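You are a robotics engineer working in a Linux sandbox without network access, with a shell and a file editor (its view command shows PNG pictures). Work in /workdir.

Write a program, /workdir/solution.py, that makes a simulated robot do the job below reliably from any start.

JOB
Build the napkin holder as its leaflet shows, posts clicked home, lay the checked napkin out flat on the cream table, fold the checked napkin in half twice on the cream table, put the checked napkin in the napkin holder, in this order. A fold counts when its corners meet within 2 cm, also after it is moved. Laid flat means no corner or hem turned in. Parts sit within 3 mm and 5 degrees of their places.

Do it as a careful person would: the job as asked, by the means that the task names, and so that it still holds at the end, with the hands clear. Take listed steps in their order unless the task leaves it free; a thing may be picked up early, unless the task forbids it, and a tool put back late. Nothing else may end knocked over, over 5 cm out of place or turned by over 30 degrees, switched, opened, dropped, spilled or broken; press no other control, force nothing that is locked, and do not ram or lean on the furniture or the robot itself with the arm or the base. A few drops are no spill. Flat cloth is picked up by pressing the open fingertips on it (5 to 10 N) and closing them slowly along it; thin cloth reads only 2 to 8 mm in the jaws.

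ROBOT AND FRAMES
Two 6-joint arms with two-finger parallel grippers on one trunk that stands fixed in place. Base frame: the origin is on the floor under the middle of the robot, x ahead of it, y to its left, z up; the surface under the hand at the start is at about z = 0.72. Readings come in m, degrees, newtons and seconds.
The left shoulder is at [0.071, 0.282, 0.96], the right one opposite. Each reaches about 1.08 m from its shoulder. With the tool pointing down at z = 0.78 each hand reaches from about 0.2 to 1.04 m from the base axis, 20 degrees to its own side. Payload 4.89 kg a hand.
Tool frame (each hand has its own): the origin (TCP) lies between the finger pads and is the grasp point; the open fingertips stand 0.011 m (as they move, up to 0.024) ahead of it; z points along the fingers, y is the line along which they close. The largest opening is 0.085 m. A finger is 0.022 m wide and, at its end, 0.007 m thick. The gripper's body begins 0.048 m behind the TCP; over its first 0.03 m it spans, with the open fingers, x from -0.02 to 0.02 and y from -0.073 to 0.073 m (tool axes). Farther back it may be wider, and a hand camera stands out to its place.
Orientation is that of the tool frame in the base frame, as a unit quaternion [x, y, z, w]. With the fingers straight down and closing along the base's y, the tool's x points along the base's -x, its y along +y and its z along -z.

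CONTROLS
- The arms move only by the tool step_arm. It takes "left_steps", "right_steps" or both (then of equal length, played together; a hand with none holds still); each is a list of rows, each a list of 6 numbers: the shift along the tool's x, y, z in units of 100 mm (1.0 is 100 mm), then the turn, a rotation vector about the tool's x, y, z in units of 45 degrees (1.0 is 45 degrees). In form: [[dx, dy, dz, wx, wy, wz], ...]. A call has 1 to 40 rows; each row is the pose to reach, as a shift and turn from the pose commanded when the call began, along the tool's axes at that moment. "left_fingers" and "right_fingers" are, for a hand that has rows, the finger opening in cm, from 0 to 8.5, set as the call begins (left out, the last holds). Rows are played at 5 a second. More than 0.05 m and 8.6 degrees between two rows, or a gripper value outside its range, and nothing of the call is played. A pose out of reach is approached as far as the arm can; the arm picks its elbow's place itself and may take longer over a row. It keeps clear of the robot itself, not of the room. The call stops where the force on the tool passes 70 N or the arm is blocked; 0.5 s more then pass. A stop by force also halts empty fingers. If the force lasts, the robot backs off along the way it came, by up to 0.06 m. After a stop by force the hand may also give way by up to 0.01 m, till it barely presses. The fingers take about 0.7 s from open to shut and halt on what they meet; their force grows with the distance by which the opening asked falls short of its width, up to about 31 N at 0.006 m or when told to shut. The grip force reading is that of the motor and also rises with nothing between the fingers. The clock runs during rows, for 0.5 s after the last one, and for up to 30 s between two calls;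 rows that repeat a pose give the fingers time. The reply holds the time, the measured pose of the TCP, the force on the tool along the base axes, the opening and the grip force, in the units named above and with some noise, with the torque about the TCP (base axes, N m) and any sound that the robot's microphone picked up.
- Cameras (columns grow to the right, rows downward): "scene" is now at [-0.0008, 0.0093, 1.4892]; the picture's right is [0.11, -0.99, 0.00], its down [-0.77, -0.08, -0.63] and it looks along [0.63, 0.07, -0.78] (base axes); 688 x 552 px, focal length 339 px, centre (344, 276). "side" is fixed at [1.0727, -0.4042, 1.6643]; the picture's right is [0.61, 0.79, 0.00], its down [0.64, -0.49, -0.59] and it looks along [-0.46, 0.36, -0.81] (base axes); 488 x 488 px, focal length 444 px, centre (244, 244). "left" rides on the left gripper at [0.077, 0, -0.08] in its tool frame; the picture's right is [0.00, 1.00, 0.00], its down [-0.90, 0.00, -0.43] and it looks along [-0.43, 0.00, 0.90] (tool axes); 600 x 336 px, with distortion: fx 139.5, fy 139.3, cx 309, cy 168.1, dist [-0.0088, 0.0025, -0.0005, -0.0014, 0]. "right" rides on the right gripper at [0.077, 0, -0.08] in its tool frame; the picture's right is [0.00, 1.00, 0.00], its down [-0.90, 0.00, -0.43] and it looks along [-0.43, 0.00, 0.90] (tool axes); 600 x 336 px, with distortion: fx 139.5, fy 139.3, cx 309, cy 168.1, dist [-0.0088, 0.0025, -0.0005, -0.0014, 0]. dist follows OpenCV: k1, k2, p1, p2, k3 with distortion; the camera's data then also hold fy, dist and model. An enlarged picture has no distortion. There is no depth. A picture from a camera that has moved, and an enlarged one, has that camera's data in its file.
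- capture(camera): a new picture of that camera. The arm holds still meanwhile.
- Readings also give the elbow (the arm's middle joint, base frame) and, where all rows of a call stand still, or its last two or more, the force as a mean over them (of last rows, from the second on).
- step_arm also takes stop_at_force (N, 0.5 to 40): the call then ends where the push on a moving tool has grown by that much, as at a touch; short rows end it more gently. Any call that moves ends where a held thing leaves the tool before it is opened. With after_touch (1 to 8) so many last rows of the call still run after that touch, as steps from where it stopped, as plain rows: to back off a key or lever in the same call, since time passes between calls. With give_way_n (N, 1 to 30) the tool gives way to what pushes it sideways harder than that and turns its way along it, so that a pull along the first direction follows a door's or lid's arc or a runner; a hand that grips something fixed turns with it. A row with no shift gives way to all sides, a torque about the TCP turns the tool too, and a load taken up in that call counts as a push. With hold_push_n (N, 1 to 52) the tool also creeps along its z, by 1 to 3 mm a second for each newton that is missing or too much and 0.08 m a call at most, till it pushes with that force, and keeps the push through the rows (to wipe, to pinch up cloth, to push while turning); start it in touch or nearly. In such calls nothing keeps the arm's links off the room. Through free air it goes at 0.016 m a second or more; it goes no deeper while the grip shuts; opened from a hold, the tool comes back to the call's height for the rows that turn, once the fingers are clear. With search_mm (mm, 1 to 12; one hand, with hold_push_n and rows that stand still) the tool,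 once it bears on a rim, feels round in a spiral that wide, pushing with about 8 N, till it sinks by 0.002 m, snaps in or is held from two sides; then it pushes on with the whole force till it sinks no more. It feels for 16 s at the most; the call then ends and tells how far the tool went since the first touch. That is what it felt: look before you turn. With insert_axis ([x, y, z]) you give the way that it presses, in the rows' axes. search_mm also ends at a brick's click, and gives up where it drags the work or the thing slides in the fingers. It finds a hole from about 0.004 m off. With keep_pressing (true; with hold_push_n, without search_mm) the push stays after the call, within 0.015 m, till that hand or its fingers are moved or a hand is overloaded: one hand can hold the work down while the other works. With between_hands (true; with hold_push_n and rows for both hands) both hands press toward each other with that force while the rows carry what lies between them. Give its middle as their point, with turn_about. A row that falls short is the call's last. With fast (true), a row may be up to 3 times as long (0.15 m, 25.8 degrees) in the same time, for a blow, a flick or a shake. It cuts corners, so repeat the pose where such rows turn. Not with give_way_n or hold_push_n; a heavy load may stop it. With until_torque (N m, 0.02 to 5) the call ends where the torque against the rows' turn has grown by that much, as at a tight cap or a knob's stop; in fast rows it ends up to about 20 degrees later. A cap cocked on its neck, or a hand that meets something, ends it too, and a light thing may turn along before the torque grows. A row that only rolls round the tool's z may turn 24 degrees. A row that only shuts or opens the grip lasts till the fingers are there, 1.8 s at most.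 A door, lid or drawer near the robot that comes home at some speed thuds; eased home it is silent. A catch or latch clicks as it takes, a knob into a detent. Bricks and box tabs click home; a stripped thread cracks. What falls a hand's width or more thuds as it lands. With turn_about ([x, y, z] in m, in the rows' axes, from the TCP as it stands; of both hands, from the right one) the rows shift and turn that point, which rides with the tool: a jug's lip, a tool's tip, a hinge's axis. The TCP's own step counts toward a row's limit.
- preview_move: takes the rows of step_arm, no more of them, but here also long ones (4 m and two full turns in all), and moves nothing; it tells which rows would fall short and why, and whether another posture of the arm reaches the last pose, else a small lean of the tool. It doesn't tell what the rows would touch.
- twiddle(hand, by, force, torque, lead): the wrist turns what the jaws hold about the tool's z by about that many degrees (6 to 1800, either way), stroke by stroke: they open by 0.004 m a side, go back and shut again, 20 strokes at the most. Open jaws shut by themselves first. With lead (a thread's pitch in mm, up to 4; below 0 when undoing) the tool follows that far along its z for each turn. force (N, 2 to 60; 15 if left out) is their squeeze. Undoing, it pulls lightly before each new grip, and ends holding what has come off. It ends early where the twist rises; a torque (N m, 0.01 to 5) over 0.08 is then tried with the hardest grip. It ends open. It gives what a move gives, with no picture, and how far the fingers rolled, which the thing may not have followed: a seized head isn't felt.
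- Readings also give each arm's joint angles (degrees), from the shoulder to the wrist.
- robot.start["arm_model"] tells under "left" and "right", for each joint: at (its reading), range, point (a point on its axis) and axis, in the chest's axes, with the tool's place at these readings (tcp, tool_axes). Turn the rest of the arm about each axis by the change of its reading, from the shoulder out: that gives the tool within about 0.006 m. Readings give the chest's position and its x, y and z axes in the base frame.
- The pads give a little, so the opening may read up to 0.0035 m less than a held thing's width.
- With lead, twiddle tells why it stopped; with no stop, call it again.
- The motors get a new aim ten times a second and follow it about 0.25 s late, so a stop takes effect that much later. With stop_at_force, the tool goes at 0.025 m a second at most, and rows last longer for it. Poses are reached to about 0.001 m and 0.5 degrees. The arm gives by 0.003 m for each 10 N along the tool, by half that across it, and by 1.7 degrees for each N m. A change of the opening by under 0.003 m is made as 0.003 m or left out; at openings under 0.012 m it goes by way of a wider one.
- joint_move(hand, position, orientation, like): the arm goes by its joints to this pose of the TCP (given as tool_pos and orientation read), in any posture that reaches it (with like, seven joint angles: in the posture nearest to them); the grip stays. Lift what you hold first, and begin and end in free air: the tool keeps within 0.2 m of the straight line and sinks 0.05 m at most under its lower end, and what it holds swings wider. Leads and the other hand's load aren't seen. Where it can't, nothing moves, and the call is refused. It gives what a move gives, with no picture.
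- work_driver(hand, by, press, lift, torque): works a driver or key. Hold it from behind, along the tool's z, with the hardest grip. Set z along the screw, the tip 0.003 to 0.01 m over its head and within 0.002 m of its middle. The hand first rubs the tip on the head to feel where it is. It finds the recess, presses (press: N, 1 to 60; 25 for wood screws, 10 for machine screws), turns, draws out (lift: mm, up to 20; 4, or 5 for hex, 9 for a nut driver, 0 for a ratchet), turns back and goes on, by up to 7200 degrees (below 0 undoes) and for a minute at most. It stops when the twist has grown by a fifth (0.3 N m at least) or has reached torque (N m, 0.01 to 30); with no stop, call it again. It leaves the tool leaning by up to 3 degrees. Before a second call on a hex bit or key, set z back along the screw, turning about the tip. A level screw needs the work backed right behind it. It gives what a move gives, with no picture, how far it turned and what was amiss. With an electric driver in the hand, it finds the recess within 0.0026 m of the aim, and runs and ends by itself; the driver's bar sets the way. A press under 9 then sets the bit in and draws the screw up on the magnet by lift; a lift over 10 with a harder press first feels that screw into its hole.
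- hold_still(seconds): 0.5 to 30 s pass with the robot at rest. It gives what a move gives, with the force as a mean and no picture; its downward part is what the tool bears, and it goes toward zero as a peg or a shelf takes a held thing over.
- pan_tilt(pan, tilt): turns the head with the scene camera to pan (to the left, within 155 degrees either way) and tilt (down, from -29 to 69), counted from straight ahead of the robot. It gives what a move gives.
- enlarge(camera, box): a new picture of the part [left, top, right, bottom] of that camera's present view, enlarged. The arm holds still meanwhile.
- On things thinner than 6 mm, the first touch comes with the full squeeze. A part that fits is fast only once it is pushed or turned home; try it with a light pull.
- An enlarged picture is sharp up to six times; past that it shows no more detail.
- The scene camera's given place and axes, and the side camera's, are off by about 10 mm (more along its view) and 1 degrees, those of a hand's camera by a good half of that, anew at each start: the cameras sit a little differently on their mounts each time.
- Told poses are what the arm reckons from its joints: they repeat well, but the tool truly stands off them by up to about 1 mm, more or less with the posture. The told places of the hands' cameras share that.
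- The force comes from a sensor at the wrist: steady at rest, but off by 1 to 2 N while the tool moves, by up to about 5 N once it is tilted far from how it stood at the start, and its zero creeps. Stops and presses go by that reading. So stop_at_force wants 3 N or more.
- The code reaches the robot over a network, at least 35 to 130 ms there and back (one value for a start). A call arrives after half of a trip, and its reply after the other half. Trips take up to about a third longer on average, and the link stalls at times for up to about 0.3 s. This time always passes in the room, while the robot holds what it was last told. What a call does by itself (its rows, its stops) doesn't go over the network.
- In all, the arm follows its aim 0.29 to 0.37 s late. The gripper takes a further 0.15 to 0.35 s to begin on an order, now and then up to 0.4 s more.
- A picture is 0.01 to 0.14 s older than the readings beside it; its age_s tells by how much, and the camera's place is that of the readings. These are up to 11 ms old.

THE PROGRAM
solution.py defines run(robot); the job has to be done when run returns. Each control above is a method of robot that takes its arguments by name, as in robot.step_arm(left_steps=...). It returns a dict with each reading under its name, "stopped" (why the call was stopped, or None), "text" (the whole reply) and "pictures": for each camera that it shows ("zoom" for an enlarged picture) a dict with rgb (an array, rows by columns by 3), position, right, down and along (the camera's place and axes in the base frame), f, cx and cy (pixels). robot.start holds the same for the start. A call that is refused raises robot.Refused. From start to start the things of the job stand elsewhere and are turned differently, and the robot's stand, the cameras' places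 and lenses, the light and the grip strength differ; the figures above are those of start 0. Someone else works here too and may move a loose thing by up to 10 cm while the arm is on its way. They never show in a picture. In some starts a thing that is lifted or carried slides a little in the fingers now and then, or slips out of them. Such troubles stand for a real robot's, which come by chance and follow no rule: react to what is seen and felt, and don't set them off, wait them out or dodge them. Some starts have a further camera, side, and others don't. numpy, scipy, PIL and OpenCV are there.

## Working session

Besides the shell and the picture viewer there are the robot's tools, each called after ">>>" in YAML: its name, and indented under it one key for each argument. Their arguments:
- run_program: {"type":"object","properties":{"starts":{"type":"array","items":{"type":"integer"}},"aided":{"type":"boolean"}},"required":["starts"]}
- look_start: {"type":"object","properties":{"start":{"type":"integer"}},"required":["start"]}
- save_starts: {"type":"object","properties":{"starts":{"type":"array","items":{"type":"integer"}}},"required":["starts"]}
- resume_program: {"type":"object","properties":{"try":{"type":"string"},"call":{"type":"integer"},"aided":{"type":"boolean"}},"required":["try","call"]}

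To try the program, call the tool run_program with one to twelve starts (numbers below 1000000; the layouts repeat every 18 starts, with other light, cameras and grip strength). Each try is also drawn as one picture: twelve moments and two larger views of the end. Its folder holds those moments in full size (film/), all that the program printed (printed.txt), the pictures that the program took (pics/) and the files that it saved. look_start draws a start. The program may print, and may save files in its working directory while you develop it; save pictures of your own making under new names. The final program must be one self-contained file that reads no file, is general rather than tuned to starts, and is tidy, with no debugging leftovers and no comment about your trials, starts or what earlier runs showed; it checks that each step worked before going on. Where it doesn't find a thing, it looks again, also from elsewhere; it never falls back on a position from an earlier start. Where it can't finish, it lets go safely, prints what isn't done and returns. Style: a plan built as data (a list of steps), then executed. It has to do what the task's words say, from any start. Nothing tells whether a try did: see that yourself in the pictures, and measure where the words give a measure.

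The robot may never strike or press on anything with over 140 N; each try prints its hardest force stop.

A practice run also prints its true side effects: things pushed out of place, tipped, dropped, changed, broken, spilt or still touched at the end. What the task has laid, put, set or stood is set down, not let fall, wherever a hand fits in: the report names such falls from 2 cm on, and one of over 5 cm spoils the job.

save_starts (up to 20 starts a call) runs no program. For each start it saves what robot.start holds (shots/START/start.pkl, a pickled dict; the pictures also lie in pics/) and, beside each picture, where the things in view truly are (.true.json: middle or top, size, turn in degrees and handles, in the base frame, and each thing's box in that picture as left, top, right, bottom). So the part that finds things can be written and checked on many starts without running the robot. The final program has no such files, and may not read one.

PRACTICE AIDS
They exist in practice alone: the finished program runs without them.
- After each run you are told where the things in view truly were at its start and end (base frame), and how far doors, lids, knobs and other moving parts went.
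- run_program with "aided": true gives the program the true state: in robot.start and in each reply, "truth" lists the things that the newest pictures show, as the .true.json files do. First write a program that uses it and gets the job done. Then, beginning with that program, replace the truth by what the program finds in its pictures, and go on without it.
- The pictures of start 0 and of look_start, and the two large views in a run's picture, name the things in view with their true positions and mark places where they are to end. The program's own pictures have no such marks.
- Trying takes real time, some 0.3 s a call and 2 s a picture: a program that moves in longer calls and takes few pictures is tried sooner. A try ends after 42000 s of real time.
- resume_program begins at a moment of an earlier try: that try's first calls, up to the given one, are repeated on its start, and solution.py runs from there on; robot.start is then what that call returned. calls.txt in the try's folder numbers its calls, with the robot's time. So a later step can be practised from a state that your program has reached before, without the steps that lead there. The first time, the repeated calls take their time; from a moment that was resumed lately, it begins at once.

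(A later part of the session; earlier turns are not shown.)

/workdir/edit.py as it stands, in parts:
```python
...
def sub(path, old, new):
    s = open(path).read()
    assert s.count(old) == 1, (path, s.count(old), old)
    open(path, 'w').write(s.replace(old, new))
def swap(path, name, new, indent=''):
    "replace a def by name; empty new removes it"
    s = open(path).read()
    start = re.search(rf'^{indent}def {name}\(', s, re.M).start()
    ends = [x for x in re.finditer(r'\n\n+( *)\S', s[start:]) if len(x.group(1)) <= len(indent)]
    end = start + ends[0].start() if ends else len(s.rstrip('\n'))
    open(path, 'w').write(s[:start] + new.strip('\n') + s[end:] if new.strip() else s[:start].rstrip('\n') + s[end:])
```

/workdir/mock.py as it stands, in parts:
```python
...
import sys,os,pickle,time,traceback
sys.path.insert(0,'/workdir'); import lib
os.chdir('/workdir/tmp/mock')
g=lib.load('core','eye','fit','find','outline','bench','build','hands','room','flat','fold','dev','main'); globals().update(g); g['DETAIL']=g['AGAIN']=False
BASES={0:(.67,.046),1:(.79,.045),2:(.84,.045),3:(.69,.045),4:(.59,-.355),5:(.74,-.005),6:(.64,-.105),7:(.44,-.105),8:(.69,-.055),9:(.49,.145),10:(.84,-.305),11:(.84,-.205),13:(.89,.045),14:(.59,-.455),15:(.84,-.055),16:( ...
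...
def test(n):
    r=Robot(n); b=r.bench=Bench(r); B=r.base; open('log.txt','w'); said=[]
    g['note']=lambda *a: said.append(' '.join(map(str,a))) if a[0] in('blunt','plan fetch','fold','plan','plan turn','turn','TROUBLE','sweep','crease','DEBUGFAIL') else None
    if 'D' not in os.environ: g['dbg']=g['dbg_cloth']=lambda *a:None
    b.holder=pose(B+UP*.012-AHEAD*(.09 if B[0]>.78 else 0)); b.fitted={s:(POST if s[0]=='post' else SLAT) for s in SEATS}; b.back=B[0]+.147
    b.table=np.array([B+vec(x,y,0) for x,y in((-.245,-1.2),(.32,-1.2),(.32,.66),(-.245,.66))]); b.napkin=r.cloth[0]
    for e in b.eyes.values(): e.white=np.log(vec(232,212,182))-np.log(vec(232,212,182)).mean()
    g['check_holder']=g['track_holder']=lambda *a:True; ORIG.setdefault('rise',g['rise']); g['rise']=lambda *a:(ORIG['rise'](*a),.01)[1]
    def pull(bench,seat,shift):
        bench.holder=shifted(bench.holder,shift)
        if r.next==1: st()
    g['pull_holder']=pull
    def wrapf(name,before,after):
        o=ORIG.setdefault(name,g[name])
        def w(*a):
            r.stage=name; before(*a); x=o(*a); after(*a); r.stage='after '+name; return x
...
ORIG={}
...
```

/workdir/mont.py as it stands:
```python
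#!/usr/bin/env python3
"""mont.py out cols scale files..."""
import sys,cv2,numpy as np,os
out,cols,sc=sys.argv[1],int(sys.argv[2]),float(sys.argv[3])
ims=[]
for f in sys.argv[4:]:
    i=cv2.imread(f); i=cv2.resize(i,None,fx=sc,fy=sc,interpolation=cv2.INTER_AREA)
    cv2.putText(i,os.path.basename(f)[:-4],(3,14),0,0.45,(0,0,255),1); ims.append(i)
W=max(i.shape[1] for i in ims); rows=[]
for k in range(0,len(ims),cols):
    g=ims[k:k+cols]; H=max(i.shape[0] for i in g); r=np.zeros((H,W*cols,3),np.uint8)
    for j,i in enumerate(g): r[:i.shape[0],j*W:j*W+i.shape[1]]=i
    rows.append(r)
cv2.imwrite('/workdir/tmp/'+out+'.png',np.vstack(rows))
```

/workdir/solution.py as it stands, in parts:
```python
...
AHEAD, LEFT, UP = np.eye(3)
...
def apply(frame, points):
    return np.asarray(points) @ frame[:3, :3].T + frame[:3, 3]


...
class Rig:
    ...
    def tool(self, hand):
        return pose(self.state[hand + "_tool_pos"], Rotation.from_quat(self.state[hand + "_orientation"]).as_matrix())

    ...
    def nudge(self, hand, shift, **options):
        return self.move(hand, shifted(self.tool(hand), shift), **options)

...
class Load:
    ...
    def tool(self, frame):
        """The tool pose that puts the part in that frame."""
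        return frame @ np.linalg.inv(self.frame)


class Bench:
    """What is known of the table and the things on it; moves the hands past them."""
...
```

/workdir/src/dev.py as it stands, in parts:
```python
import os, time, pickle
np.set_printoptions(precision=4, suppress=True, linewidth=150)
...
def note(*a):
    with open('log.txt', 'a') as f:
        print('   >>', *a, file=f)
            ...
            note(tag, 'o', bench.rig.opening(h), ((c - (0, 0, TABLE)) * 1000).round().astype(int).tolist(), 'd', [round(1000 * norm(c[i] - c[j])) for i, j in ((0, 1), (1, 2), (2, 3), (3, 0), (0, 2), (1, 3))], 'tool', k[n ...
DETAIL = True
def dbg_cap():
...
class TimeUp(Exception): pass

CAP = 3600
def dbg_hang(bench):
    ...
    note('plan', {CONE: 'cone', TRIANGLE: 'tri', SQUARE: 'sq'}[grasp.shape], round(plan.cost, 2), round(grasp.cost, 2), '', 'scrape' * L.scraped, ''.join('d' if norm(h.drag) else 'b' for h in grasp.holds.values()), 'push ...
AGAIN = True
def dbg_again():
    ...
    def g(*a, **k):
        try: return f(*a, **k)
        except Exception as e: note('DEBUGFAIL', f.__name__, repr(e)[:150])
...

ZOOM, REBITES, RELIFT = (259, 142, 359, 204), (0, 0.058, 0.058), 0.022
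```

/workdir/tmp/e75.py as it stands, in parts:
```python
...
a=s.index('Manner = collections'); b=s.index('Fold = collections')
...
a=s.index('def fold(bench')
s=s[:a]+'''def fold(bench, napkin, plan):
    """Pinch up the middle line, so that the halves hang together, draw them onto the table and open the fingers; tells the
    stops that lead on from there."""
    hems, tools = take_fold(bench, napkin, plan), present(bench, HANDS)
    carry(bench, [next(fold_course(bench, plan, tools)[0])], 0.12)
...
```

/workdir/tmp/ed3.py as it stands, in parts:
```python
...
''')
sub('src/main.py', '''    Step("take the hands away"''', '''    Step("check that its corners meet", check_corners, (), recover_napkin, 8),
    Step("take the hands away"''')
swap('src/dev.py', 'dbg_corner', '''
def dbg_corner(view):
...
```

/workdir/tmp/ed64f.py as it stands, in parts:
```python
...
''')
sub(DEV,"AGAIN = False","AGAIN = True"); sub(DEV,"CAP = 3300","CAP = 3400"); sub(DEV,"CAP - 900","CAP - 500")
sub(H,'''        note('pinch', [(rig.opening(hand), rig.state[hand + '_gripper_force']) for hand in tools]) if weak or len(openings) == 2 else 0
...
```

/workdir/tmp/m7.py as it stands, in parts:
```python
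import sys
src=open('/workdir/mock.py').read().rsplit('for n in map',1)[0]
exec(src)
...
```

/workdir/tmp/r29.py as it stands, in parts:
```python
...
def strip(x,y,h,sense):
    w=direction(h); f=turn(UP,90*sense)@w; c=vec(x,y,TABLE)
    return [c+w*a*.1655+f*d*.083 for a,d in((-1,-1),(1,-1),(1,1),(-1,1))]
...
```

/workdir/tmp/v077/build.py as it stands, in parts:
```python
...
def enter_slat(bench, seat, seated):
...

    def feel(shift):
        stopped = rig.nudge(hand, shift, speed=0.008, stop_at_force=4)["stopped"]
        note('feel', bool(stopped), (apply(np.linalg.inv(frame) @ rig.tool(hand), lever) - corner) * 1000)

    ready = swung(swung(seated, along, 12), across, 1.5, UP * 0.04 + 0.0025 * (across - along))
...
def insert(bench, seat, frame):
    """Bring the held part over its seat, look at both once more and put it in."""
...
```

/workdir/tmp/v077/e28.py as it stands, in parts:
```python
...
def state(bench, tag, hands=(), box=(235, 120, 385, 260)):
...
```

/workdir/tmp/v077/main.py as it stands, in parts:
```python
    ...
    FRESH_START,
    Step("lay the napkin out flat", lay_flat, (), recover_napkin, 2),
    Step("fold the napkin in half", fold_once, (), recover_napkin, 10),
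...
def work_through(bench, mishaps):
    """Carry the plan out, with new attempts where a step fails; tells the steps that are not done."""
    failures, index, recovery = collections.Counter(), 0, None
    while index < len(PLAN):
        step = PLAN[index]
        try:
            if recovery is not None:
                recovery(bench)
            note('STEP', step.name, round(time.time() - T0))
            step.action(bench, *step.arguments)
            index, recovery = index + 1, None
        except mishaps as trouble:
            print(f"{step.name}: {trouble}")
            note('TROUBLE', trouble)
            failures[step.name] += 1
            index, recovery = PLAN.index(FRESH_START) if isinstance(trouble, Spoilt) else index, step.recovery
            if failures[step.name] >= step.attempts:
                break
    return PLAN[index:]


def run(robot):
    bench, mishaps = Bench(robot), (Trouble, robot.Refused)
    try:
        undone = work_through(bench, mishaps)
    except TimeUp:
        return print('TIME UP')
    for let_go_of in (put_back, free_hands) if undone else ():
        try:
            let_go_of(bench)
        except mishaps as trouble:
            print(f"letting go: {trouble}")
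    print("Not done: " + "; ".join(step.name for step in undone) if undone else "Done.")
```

```bash
cd /workdir; python3 - <<'E'
from edit import *
swap('src/main.py','run','''
def run(robot):
    bench, mishaps = Bench(robot), (Trouble, robot.Refused, ValueError, LookupError)
    undone = work_through(bench, mishaps)
    for let_go_of in (put_back, free_hands) if undone else ():
        try:
            let_go_of(bench)
        except mishaps as trouble:
            print(f"letting go: {trouble}")
    print("Not done: " + "; ".join(step.name for step in undone) if undone else "Done.")
''')
sub('src/main.py','lay_flat, (), recover_napkin, 2)','lay_flat, (), recover_napkin, 3)')
sub('src/main.py',"note('TROUBLE', trouble)","note('TROUBLE', trouble, '' if isinstance(trouble, Trouble) else traceback.format_exc())")
sub('src/dev.py','import os, time, pickle','import os, time, pickle, traceback')
sub('src/dev.py',"\nZOOM, REBITES, RELIFT = (259, 142, 359, 204), (0, 0.058, 0.058), 0.022\n","")
sub('src/dev.py','DETAIL = True','DETAIL = False')
sub('src/dev.py','AGAIN = True','AGAIN = False')
sub('src/dev.py','CAP = 3600','CAP = 10500')
open('src/dev2.py','w').write('''_run = run
def run(robot):
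    try: _run(robot)
    except TimeUp: print('TIME UP')
''')
open('mkdev.sh','w').write('./mk.py core eye fit find outline bench build hands room flat fold dev main dev2\n')
sub('src/build.py','''    def feel(shift):
        stopped = rig.nudge(hand, shift, speed=0.008, stop_at_force=4)["stopped"]
        note('feel', bool(stopped), (apply(np.linalg.inv(frame) @ rig.tool(hand), lever) - corner) * 1000)
''','''    def feel(shift):
        rig.nudge(hand, shift, speed=0.008, stop_at_force=4)
        note('feel', bool(rig.state['stopped']), (apply(np.linalg.inv(frame) @ rig.tool(hand), lever) - corner) * 1000)
''')
E
cat > strip.py <<'E'
#!/usr/bin/env python3
"builds the tidy program: strip.py [out]"
import ast,sys,re,builtins
src=''.join(open(f'/workdir/src/{n}.py').read() for n in 'core eye fit find outline bench build hands room flat fold main'.split())
lines=src.split('\n'); drop=set()
def debug(v):
    if isinstance(v,ast.IfExp): v=v.body
    return isinstance(v,ast.Call) and isinstance(v.func,ast.Name) and (v.func.id=='note' or v.func.id.startswith('dbg'))
for n in ast.walk(ast.parse(src)):
    if isinstance(n,ast.Expr) and debug(n.value): drop|=set(range(n.lineno-1,n.end_lineno))
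out='\n'.join(l for i,l in enumerate(lines) if i not in drop)
tree=ast.parse(out); open(sys.argv[1] if sys.argv[1:] else '/workdir/solution.py','w').write(out)
loads=[n.id for n in ast.walk(tree) if isinstance(n,ast.Name) and isinstance(n.ctx,ast.Load)]
attrs=[n.attr for n in ast.walk(tree) if isinstance(n,ast.Attribute) and isinstance(n.ctx,ast.Load)]
stores={n.id for n in ast.walk(tree) if isinstance(n,ast.Name) and isinstance(n.ctx,ast.Store)}|{n.name for n in ast.walk(tree) if isinstance(n,(ast.FunctionDef,ast.ClassDef,ast.ExceptHandler))}|{n.arg for n in ast.walk(tree) if isinstance(n,ast.arg)}|{(a.asname or a.name) for n in ast.walk(tree) if isinstance(n,(ast.Import,ast.ImportFrom)) for a in n.names}
print('undefined',{x for x in loads if x not in stores and not hasattr(builtins,x)})
print('unused top',[x for x in stores if x and x not in loads and x not in attrs and not x.startswith('_')])
print('unused attrs',{n.attr for n in ast.walk(tree) if isinstance(n,ast.Attribute) and isinstance(n.ctx,ast.Store) and n.attr not in attrs})
for f in ast.walk(tree):
    if isinstance(f,ast.FunctionDef):
        l={n.id for n in ast.walk(f) if isinstance(n,ast.Name) and isinstance(n.ctx,ast.Load)}
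        u={n.id for n in ast.walk(f) if isinstance(n,ast.Name) and isinstance(n.ctx,ast.Store)}|{a.arg for a in f.args.args}
        if u-l-{'_','self'}: print('unused in',f.name,u-l-{'_','self'})
print(len(out.split('\n')),'lines; long',[i+1 for i,l in enumerate(out.split('\n')) if len(l)>140])
E
chmod +x strip.py; ./strip.py tmp/tidy.py; ./mkdev.sh
python3 - <<'E'
import sys; sys.path.insert(0,'/workdir')
from edit import *
sub('/workdir/mock.py',"ORIG.setdefault('rise',g['rise']); g['rise']=lambda *a:(ORIG['rise'](*a),.01)[1]","g['rise']=g['stagger']=lambda *a:.005")
sub('/workdir/mock.py',"'fold','dev','main')","'fold','dev','main')")
E
(N=5 python3 mock.py 0 1 2 3 4 5 6 7 > tmp/m1.txt 2>&1 &) ; mkdir -p tmp/mock; N=5 python3 mock.py 8 9 10 11 13 14 15 16 > tmp/m2.txt 2>&1; sleep 20; cut -c1-220 tmp/m1.txt tmp/m2.txt
```

```text
undefined set()
unused top ['optimize']
unused attrs set()
2788 lines; long [731, 1435, 1485, 1518, 2228]
0 (0.67, 0.046) ok spot [0.62 0.05] holder [ 0.64 -0.21] t 397 cpu 40 0 [] 
      plan fetch [0.   0.17 0.  ]
      fold [('l', [0.625, 0.116], -90, 8), ('r', [0.625, -0.02], 90, 0)]
      plan 0.46 spin 0 way 0 35
      plan (np.float64(0.0), 0, 0)
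      DEBUGFAIL dbg_result NameError("name 'DBG' is not defined")
1 (0.79, 0.045) ok spot [0.73 0.03] holder [ 0.67 -0.23] t 420 cpu 44 0 [] 
      plan fetch [0.   0.17 0.  ]
      fold [('l', [0.73, 0.096], -90, 0), ('r', [0.73, -0.039], 90, 8)]
      plan 0.65 spin 0 way 0 35
      plan (np.float64(0.18), 0, 0)
      DEBUGFAIL dbg_result NameError("name 'DBG' is not defined")
2 (0.84, 0.045) ok spot [0.78 0.03] holder [ 0.72 -0.13] t 432 cpu 47 0 [] 
      plan fetch [0.   0.27 0.  ]
      fold [('l', [0.78, 0.217], -90, 0), ('r', [0.78, 0.079], 90, 8)]
      plan 0.77 spin 0 way 0 35
      plan (np.float64(0.02), 0, 0)
      DEBUGFAIL dbg_result NameError("name 'DBG' is not defined")
3 (0.69, 0.045) ok spot [0.64 0.05] holder [ 0.66 -0.21] t 396 cpu 42 0 [] 
      plan fetch [0.   0.17 0.  ]
      fold [('l', [0.645, 0.111], -90, 0), ('r', [0.645, -0.025], 90, 8)]
      plan 0.54 spin 0 way 0 35
      plan (np.float64(0.08), 0, 0)
      DEBUGFAIL dbg_result NameError("name 'DBG' is not defined")
4 (0.59, -0.355) ok spot [0.64 0.05] holder [ 0.58 -0.26] t 391 cpu 36 0 [] 
      plan fetch [0.   0.12 0.  ]
      fold [('l', [0.635, 0.121], -90, 8), ('r', [0.635, -0.016], 90, 0)]
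      plan 0.54 spin 0 way 0 35
      plan (np.float64(0.0), 0, 0)
      DEBUGFAIL dbg_result NameError("name 'DBG' is not defined")
5 (0.74, -0.005) ok spot [0.7  0.03] holder [ 0.63 -0.23] t 420 cpu 43 0 [] 
      plan fetch [-0.08  0.17  0.  ]
      fold [('l', [0.696, 0.095], -90, 8), ('r', [0.696, -0.041], 90, 0)]
      plan 0.5 spin 0 way 0 35
      plan (np.float64(0.04), 0, 0)
      DEBUGFAIL dbg_result NameError("name 'DBG' is not defined")
6 (0.64, -0.105) ok spot [0.6 0. ] holder [ 0.61 -0.26] t 396 cpu 41 0 [] 
      plan fetch [0.   0.17 0.  ]
      fold [('l', [0.596, 0.066], -90, 0), ('r', [0.596, -0.071], 90, 8)]
      plan 0.52 spin 0 way 0 35
      plan (np.float64(0.06), 0, 0)
      DEBUGFAIL dbg_result NameError("name 'DBG' is not defined")
7 (0.44, -0.105) ok spot [0.54 0.21] holder [ 0.41 -0.16] t 395 cpu 44 0 [] 
      plan fetch [0.   0.06 0.  ]
      fold [('l', [0.544, 0.226], -90, 0), ('r', [0.544, 0.09], 90, 8)]
      plan 0.65 spin 0 way 0 35
      plan (np.float64(0.0), 0, 0)
      DEBUGFAIL dbg_result NameError("name 'DBG' is not defined")
8 (0.69, -0.055) ok spot [0.64 0.05] holder [ 0.66 -0.21] t 396 cpu 43 0 [] 
      plan fetch [0.   0.17 0.  ]
      fold [('l', [0.645, 0.116], -90, 0), ('r', [0.645, -0.02], 90, 8)]
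      plan 0.52 spin 0 way 0 35
      plan (np.float64(0.06), 0, 0)
      DEBUGFAIL dbg_result NameError("name 'DBG' is not defined")
9 (0.49, 0.145) ok spot [0.46 0.06] holder [ 0.46 -0.25] t 354 cpu 34 0 [] 
      plan fetch [0.   0.06 0.  ]
      fold [('l', [0.46, 0.122], -90, 0), ('r', [0.46, -0.016], 90, 8)]
      plan 0.46 spin 0 way 0 35
      plan (np.float64(0.0), 0, 0)
      DEBUGFAIL dbg_result NameError("name 'DBG' is not defined")
10 (0.84, -0.305) ok spot [0.78 0.01] holder [ 0.72 -0.25] t 472 cpu 60 0 [] 
      plan fetch [0.   0.17 0.  ]
      fold [('l', [0.78, 0.074], -90, 0), ('r', [0.78, -0.06], 90, 8)]
      plan 0.95 spin 0 way 0 35
      plan (np.float64(0.49), 0, 0)
      DEBUGFAIL dbg_result NameError("name 'DBG' is not defined")
11 (0.84, -0.205) ok spot [0.78 0.02] holder [ 0.72 -0.19] t 443 cpu 62 0 [] 
      plan fetch [0.   0.22 0.  ]
      fold [('l', [0.781, 0.146], -90, 0), ('r', [0.781, 0.009], 90, 8)]
      plan 0.91 spin 0 way 0 35
      plan (np.float64(0.25), 0, 0)
      DEBUGFAIL dbg_result NameError("name 'DBG' is not defined")
13 (0.89, 0.045) ok spot [0.83 0.03] holder [ 0.77 -0.23] t 471 cpu 46 0 [] 
      plan fetch [0.   0.17 0.  ]
      fold [('l', [0.792, 0.095], -90, 0), ('r', [0.792, -0.041], 90, 8)]
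      plan 1.25 spin 0 way 0 35
      plan (np.float64(0.63), 0, 0)
      DEBUGFAIL dbg_result NameError("name 'DBG' is not defined")
14 (0.59, -0.455) ok spot [ 0.64 -0.05] holder [ 0.5  -0.31] t 422 cpu 47 0 [] 
      plan fetch [-0.08  0.17  0.  ]
      fold [('l', [0.636, 0.021], -90, 8), ('r', [0.636, -0.116], 90, 0)]
      plan 0.54 spin 0 way 0 35
      plan (np.float64(0.0), 0, 0)
      DEBUGFAIL dbg_result NameError("name 'DBG' is not defined")
15 (0.84, -0.055) ok spot [0.78 0.02] holder [ 0.72 -0.19] t 447 cpu 53 0 [] 
      plan fetch [0.   0.22 0.  ]
      fold [('l', [0.78, 0.146], -90, 0), ('r', [0.78, 0.009], 90, 8)]
      plan 0.91 spin 0 way 0 35
      plan (np.float64(0.25), 0, 0)
      DEBUGFAIL dbg_result NameError("name 'DBG' is not defined")
16 (0.54, -0.005) ok spot [0.51 0.01] holder [ 0.51 -0.3 ] t 390 cpu 38 0 [] 
      plan fetch [0.   0.12 0.  ]
      fold [('l', [0.511, 0.077], -90, 0), ('r', [0.511, -0.061], 90, 8)]
      plan 0.46 spin 0 way 0 35
      plan (np.float64(0.0), 0, 0)
      DEBUGFAIL dbg_result NameError("name 'DBG' is not defined")
```

```bash
cd /workdir; R=runs/076_start; ./mont.py k 3 1.0 ${R}138/c101.jpg ${R}141/c103.jpg ${R}142/c095.jpg; ls ${R}138/c09*.jpg ${R}138/c10*.jpg; grep -h ">> cloth" ${R}138/log.txt | tail -5 | cut -c1-200
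```

```text
runs/076_start138/c090.jpg
runs/076_start138/c091.jpg
runs/076_start138/c092.jpg
runs/076_start138/c093.jpg
runs/076_start138/c094.jpg
runs/076_start138/c095.jpg
runs/076_start138/c101.jpg
runs/076_start138/c106.jpg
runs/076_start138/c107.jpg
runs/076_start138/c108.jpg
runs/076_start138/c109.jpg
   >> cloth 111 #802 a=0.944 box=0.335x0.330 gap=0.022 open=0.92 top=0.732  d=[299, 309, 319, 312, 448, 428] z=[1, 1, 1, 1]
   >> cloth 112 #829 a=0.967 box=0.335x0.330 gap=0.019 open=0.95 top=0.731  d=[306, 307, 325, 327, 462, 432] z=[1, 1, 1, 1]
   >> cloth 113 #838 a=0.980 box=0.335x0.335 gap=0.018 open=0.95 top=0.729  d=[309, 308, 323, 325, 462, 432] z=[1, 1, 1, 1]
   >> cloth 114 #849 a=0.989 box=0.337x0.337 gap=0.017 open=0.95 top=0.728  d=[309, 310, 324, 327, 463, 435] z=[1, 1, 1, 1]
   >> cloth 115 #861 a=0.974 box=0.336x0.333 gap=0.022 open=0.95 top=0.728  d=[302, 308, 327, 326, 461, 432] z=[1, 1, 1, 1]
```

View /workdir/tmp/k.png

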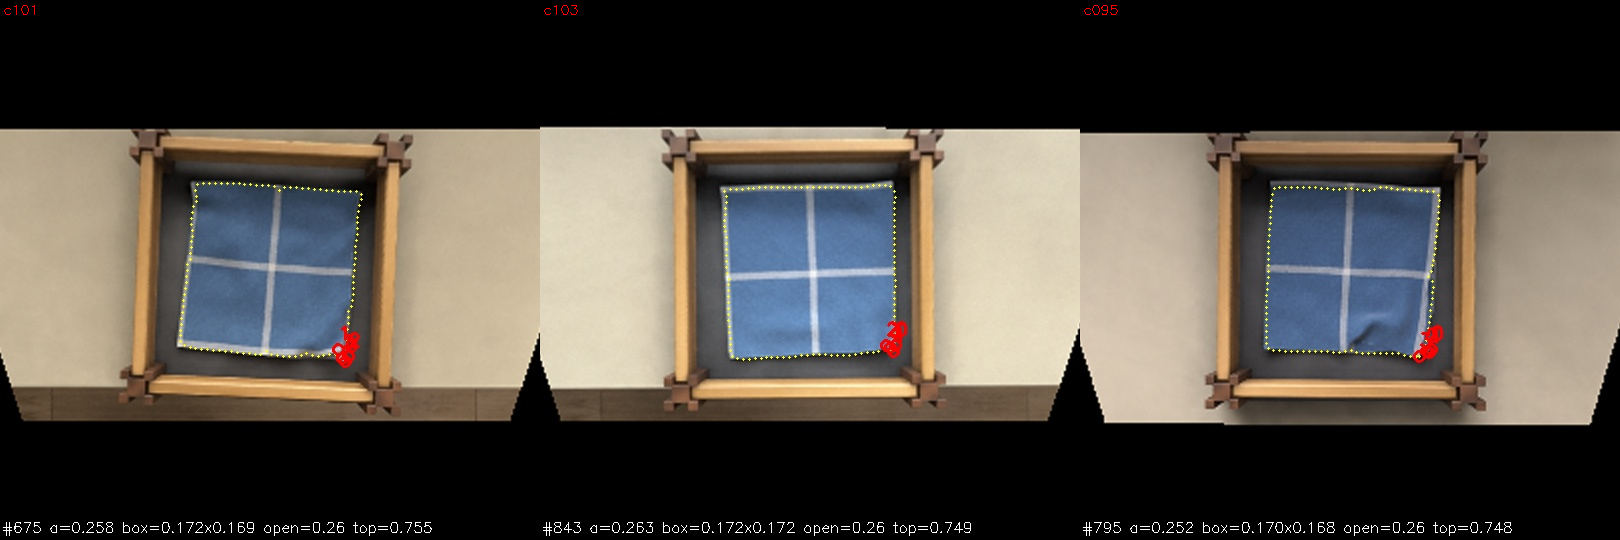

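```bash
cd /workdir; R=runs/077_start; for n in 144 146 148 149 150 151 153 154 155; do echo $n $(ls ${R}$n/s*[lr]_hang.jpg | sed 's/.*\///'); done; ./mont.py k 5 0.75 ${R}148/s848l_hang.jpg ${R}144/s690r_hang.jpg ${R}146/s949r_hang.jpg ${R}149/s557r_hang.jpg ${R}150/s513r_hang.jpg ${R}151/s776r_hang.jpg ${R}153/s530r_hang.jpg ${R}154/s545r_hang.jpg ${R}155/s600r_hang.jpg runs/076_start138/s653r_hang.jpg
```

```text
144 s622l_hang.jpg s689l_hang.jpg s690r_hang.jpg s701l_hang.jpg
146 s898l_hang.jpg s948l_hang.jpg s949r_hang.jpg s963l_hang.jpg
148 s795l_hang.jpg s848l_hang.jpg s849r_hang.jpg s860l_hang.jpg
149 s489l_hang.jpg s556l_hang.jpg s557r_hang.jpg s568l_hang.jpg s882l_hang.jpg s946l_hang.jpg s947r_hang.jpg s961l_hang.jpg
150 s459l_hang.jpg s512l_hang.jpg s513r_hang.jpg s524l_hang.jpg
151 s465l_hang.jpg s725l_hang.jpg s775l_hang.jpg s776r_hang.jpg s787l_hang.jpg
153 s479l_hang.jpg s529l_hang.jpg s530r_hang.jpg s541l_hang.jpg s846l_hang.jpg s888l_hang.jpg s889r_hang.jpg s900l_hang.jpg
154 s470l_hang.jpg s544l_hang.jpg s545r_hang.jpg s559l_hang.jpg
155 s518l_hang.jpg s599l_hang.jpg s600r_hang.jpg s611l_hang.jpg s833l_hang.jpg s897l_hang.jpg s898r_hang.jpg s909l_hang.jpg
```

View /workdir/tmp/k.png

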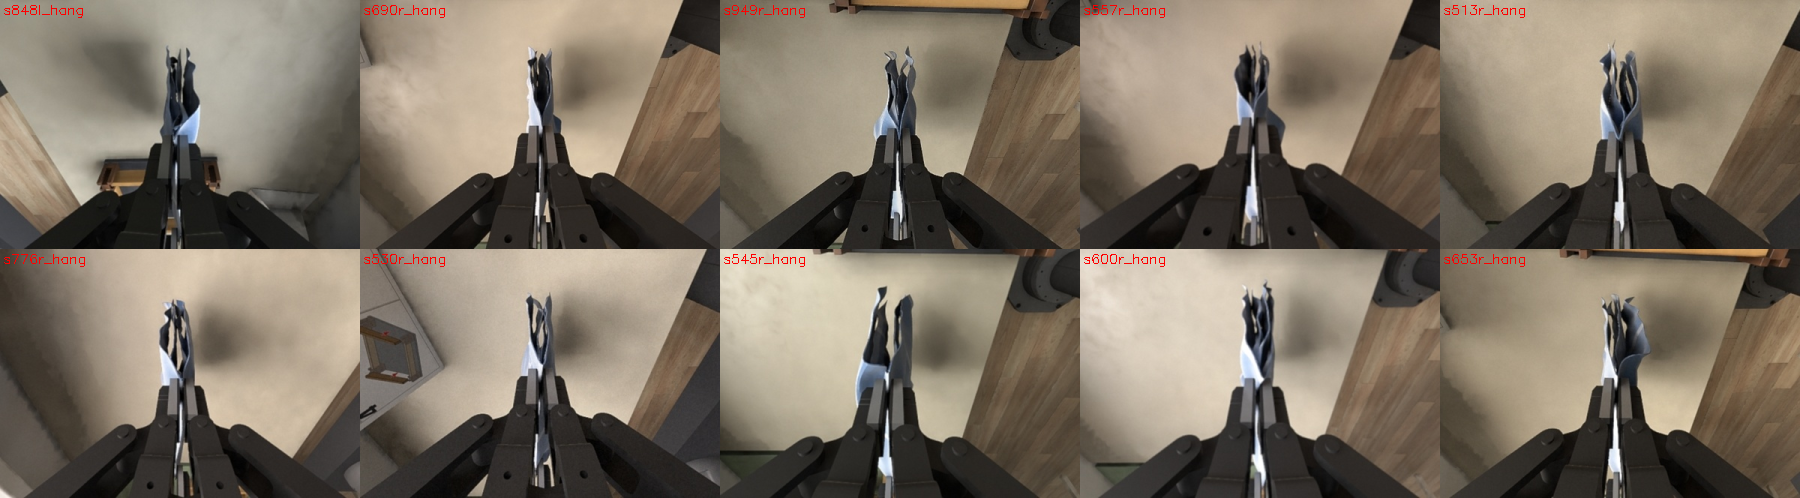

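```bash
cd /workdir; R=runs/077_start; ./mont.py k 4 0.95 ${R}148/s853l_loose.jpg ${R}144/s695r_loose.jpg ${R}146/s954r_loose.jpg ${R}149/s562r_loose.jpg ${R}150/s518r_loose.jpg ${R}151/s781r_loose.jpg ${R}153/s535r_loose.jpg ${R}154/s550r_loose.jpg ${R}155/s605r_loose.jpg runs/076_start138/s658r_loose.jpg runs/076_start142/s778r_loose.jpg runs/076_start141/s826r_loose.jpg; cat src/eye.py; sed -n 1,75p src/fit.py
```

```text
# ---------------------------------------------------------------- pictures

class View:
    """An undistorted picture; `frame` holds the camera's place and its right, down and along axes."""

    def __init__(self, picture, trim=np.eye(4), white=None):
        self.rgb, self.white = picture["rgb"], white
        self.told = camera_frame(picture)
        self.frame = self.told @ trim
        self.f, self.centre = picture["f"], vec(picture["cx"], picture["cy"]) - 0.5
        self.logs = np.log(cv2.GaussianBlur(self.rgb.astype(np.float32), (0, 0), 0.7) + 12)
        self.fingers = []

    @property
    def place(self):
        return self.frame[:3, 3]

    def project(self, points):
        local = (np.asarray(points) - self.place) @ self.frame[:3, :3]
        return self.centre + self.f * local[..., :2] / np.maximum(local[..., 2:], 1e-4)

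    def scale(self, points):
        """Pixels to the metre at these points."""
        return self.f / np.maximum((points - self.place) @ self.frame[:3, 2], 0.02)

    def sample(self, pixels, image=None):
        """Colours at the pixels; NaN outside the picture."""
        image = self.rgb.astype(np.float32) if image is None else image
        grid = pixels.astype(np.float32).reshape(len(pixels), -1, 2)
        colours = cv2.remap(image, grid, None, cv2.INTER_LINEAR, borderValue=(np.nan,) * 3)
        return colours.reshape(pixels.shape[:-1] + image.shape[2:])


def camera_frame(picture):
    axes = np.column_stack([picture["right"], picture["down"], picture["along"]])
    return pose(picture["position"], Rotation.from_matrix(axes).as_matrix())


class Eye:
    """The camera on one hand; `trim` corrects its told place and `white` is the table's tint in it."""

    def __init__(self, rig, hand):
        self.rig, self.hand = rig, hand
        self.lens = View(rig.robot.start["pictures"][hand])
        self.mount = np.linalg.inv(rig.tool(hand)) @ self.lens.told
        self.trim, self.white = np.eye(4), None

    def look(self, points=None):
        """An enlarged picture that takes in the points as far as it can, or else the whole view."""
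        tool, size = self.rig.tool(self.hand), vec(*self.lens.rgb.shape[1::-1])
        low, high = vec(0, 0), size
        if points is not None:
            self.lens.frame = tool @ self.mount @ self.trim
            pixels = self.lens.project(points).clip(0, size)
            low, high = pixels.min(0), pixels.max(0)
        half = np.maximum((high - low) / 2, 24)
        middle = ((low + high) / 2).clip(half, size - half)
        box = np.r_[np.floor(middle - half), np.ceil(middle + half)].astype(int).tolist()
        picture = self.rig.call("enlarge", camera=self.hand, box=box)["pictures"]["zoom"]
        # The camera's place is reckoned from the tool's reading, so that the two can't disagree.
        place = self.rig.place(self.hand) + camera_frame(picture)[:3, :3] @ self.mount[:3, :3].T @ self.mount[:3, 3]
        view = View({**picture, "position": place}, self.trim, self.white)
        view.fingers = [(fingers_shape(round(self.rig.opening(self.hand), 3)), tool)]
        if self.white is None:
            view.white = self.white = table_white(view)
        return view

    def aim(self, target, distance, axes, slope=0.2):
        """The tool pose with these axes whose camera sees the target, at that slope towards the fingers."""
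        return pose(target - axes @ (unit((-slope, 0, 1)) * distance + self.mount[:3, 3]), axes)


# ---------------------------------------------------------------- shapes and their edges

SIGNS = np.array(list(itertools.product((-1, 1), repeat=3)), float)


def blocked(points, eye, boxes):
    """Which points have one of the boxes, rows of (middle, half size), between them and the eye?"""
    ray = (eye - points)[:, None] + 1e-12
    near = (boxes[:, :3] - points[:, None]) / ray
    reach = (boxes[:, 3:] - 2e-4) / np.abs(ray)
    return (np.maximum((near - reach).max(2), 0) < np.minimum((near + reach).min(2), 1)).any(1)


class Shape:
    """A rigid thing made of boxes, with points along its creases."""

    def __init__(self, boxes):
        self.boxes = np.array(boxes, float)
        corners = (self.boxes[:, None, :3] + self.boxes[:, None, 3:] * SIGNS).reshape(-1, 3)
        self.middle, self.half = (corners.max(0) + corners.min(0)) / 2, np.ptp(corners, axis=0) / 2
        self.corners = self.middle + self.half * SIGNS
        self.hull = np.linspace(self.corners[:4], self.corners[4:], 2 + int(self.half[0] / 0.01)).reshape(-1, 3)
        points, runs = [], []
        for box, axis in itertools.product(self.boxes, range(3)):
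            run, u, v = np.roll(np.eye(3), -axis, 0)
            length = 2 * box[3 + axis] - 0.003
            steps = np.linspace(-length / 2, length / 2, int(np.clip(length / 0.003, 3, 60)))
            for a, b in itertools.product((-1, 1), repeat=2):
                line = box[:3] + (a * u + b * v) * box[3:] + steps[:, None] * run
                filled = sum(self.holds(line + (c * u + d * v) * 1e-4).astype(int)
                             for c, d in itertools.product((-1, 1), repeat=2))
                points += list(line[filled % 2 == 1])
                runs += [run] * int((filled % 2).sum())
        self.points, self.runs = np.array(points), np.array(runs)

    def holds(self, points):
        return (np.abs(points[:, None] - self.boxes[:, :3]) < self.boxes[:, 3:]).all(2).any(1)


def edge_offsets(view, pixels, normals, span):
    """How far along its normal each pixel lies from the best edge within `span`, and that edge's strength."""
    steps = np.arange(-span - 2, span + 2.1, 0.5)
    runs = normals[:, ::-1] * (1, -1)
    profile = sum(view.sample(pixels[:, None] + steps[:, None] * normals[:, None] + k * runs[:, None], view.logs)
                  for k in (-1.5, 0, 1.5)) / 3
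    slope = np.nan_to_num(np.linalg.norm(profile[:, 4:] - profile[:, :-4], axis=2))
    steps = steps[2:-2]
    peak = (slope[:, 1:-1] >= slope[:, :-2]) & (slope[:, 1:-1] > slope[:, 2:])
    merit = np.minimum(slope[:, 1:-1], 0.6) * peak * np.exp(-(steps[1:-1] / span) ** 2)
    best, rows = merit.argmax(1) + 1, np.arange(len(pixels))
    before, at, after = (slope[rows, best + k] for k in (-1, 0, 1))
    fine = (before - after) / np.minimum(2 * (before - 2 * at + after), -1e-6)
    return steps[best] + 0.5 * fine.clip(-1, 1), np.where(merit.max(1) > 0, at, 0)


def visible_edges(view, shape, frame, others):
    """The shape's edge points that the view shows, with their pixels and normals."""
    points = apply(frame, shape.points)
    pixels = view.project(points)
    runs = view.project(points + shape.runs @ frame[:3, :3].T * 1e-3) - pixels
    length = np.linalg.norm(runs, axis=1)
    shown = ((pixels > 3) & (pixels < vec(*view.rgb.shape[1::-1]) - 4)).all(1) & (length > 3e-4 * view.scale(points))
    for thing, place in [(shape, frame), *others, *view.fingers]:
        back = np.linalg.inv(place)
        shown[shown] = ~blocked(apply(back, points[shown]), apply(back, view.place), thing.boxes)
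    return shape.points[shown], pixels[shown], runs[shown, ::-1] * (1, -1) / length[shown, None]


def fit_edges(views, shape, arrange, leeway, spans, others=()):
    """Find the values for which `arrange` (values -> the shape's frame, the cameras' trim) lays the shape's edges
    on those in the views. `leeway` is the expected size of each value and `spans` the search widths in m.
    Returns the values and the share of the edges that match."""
    def arranged(values):
```

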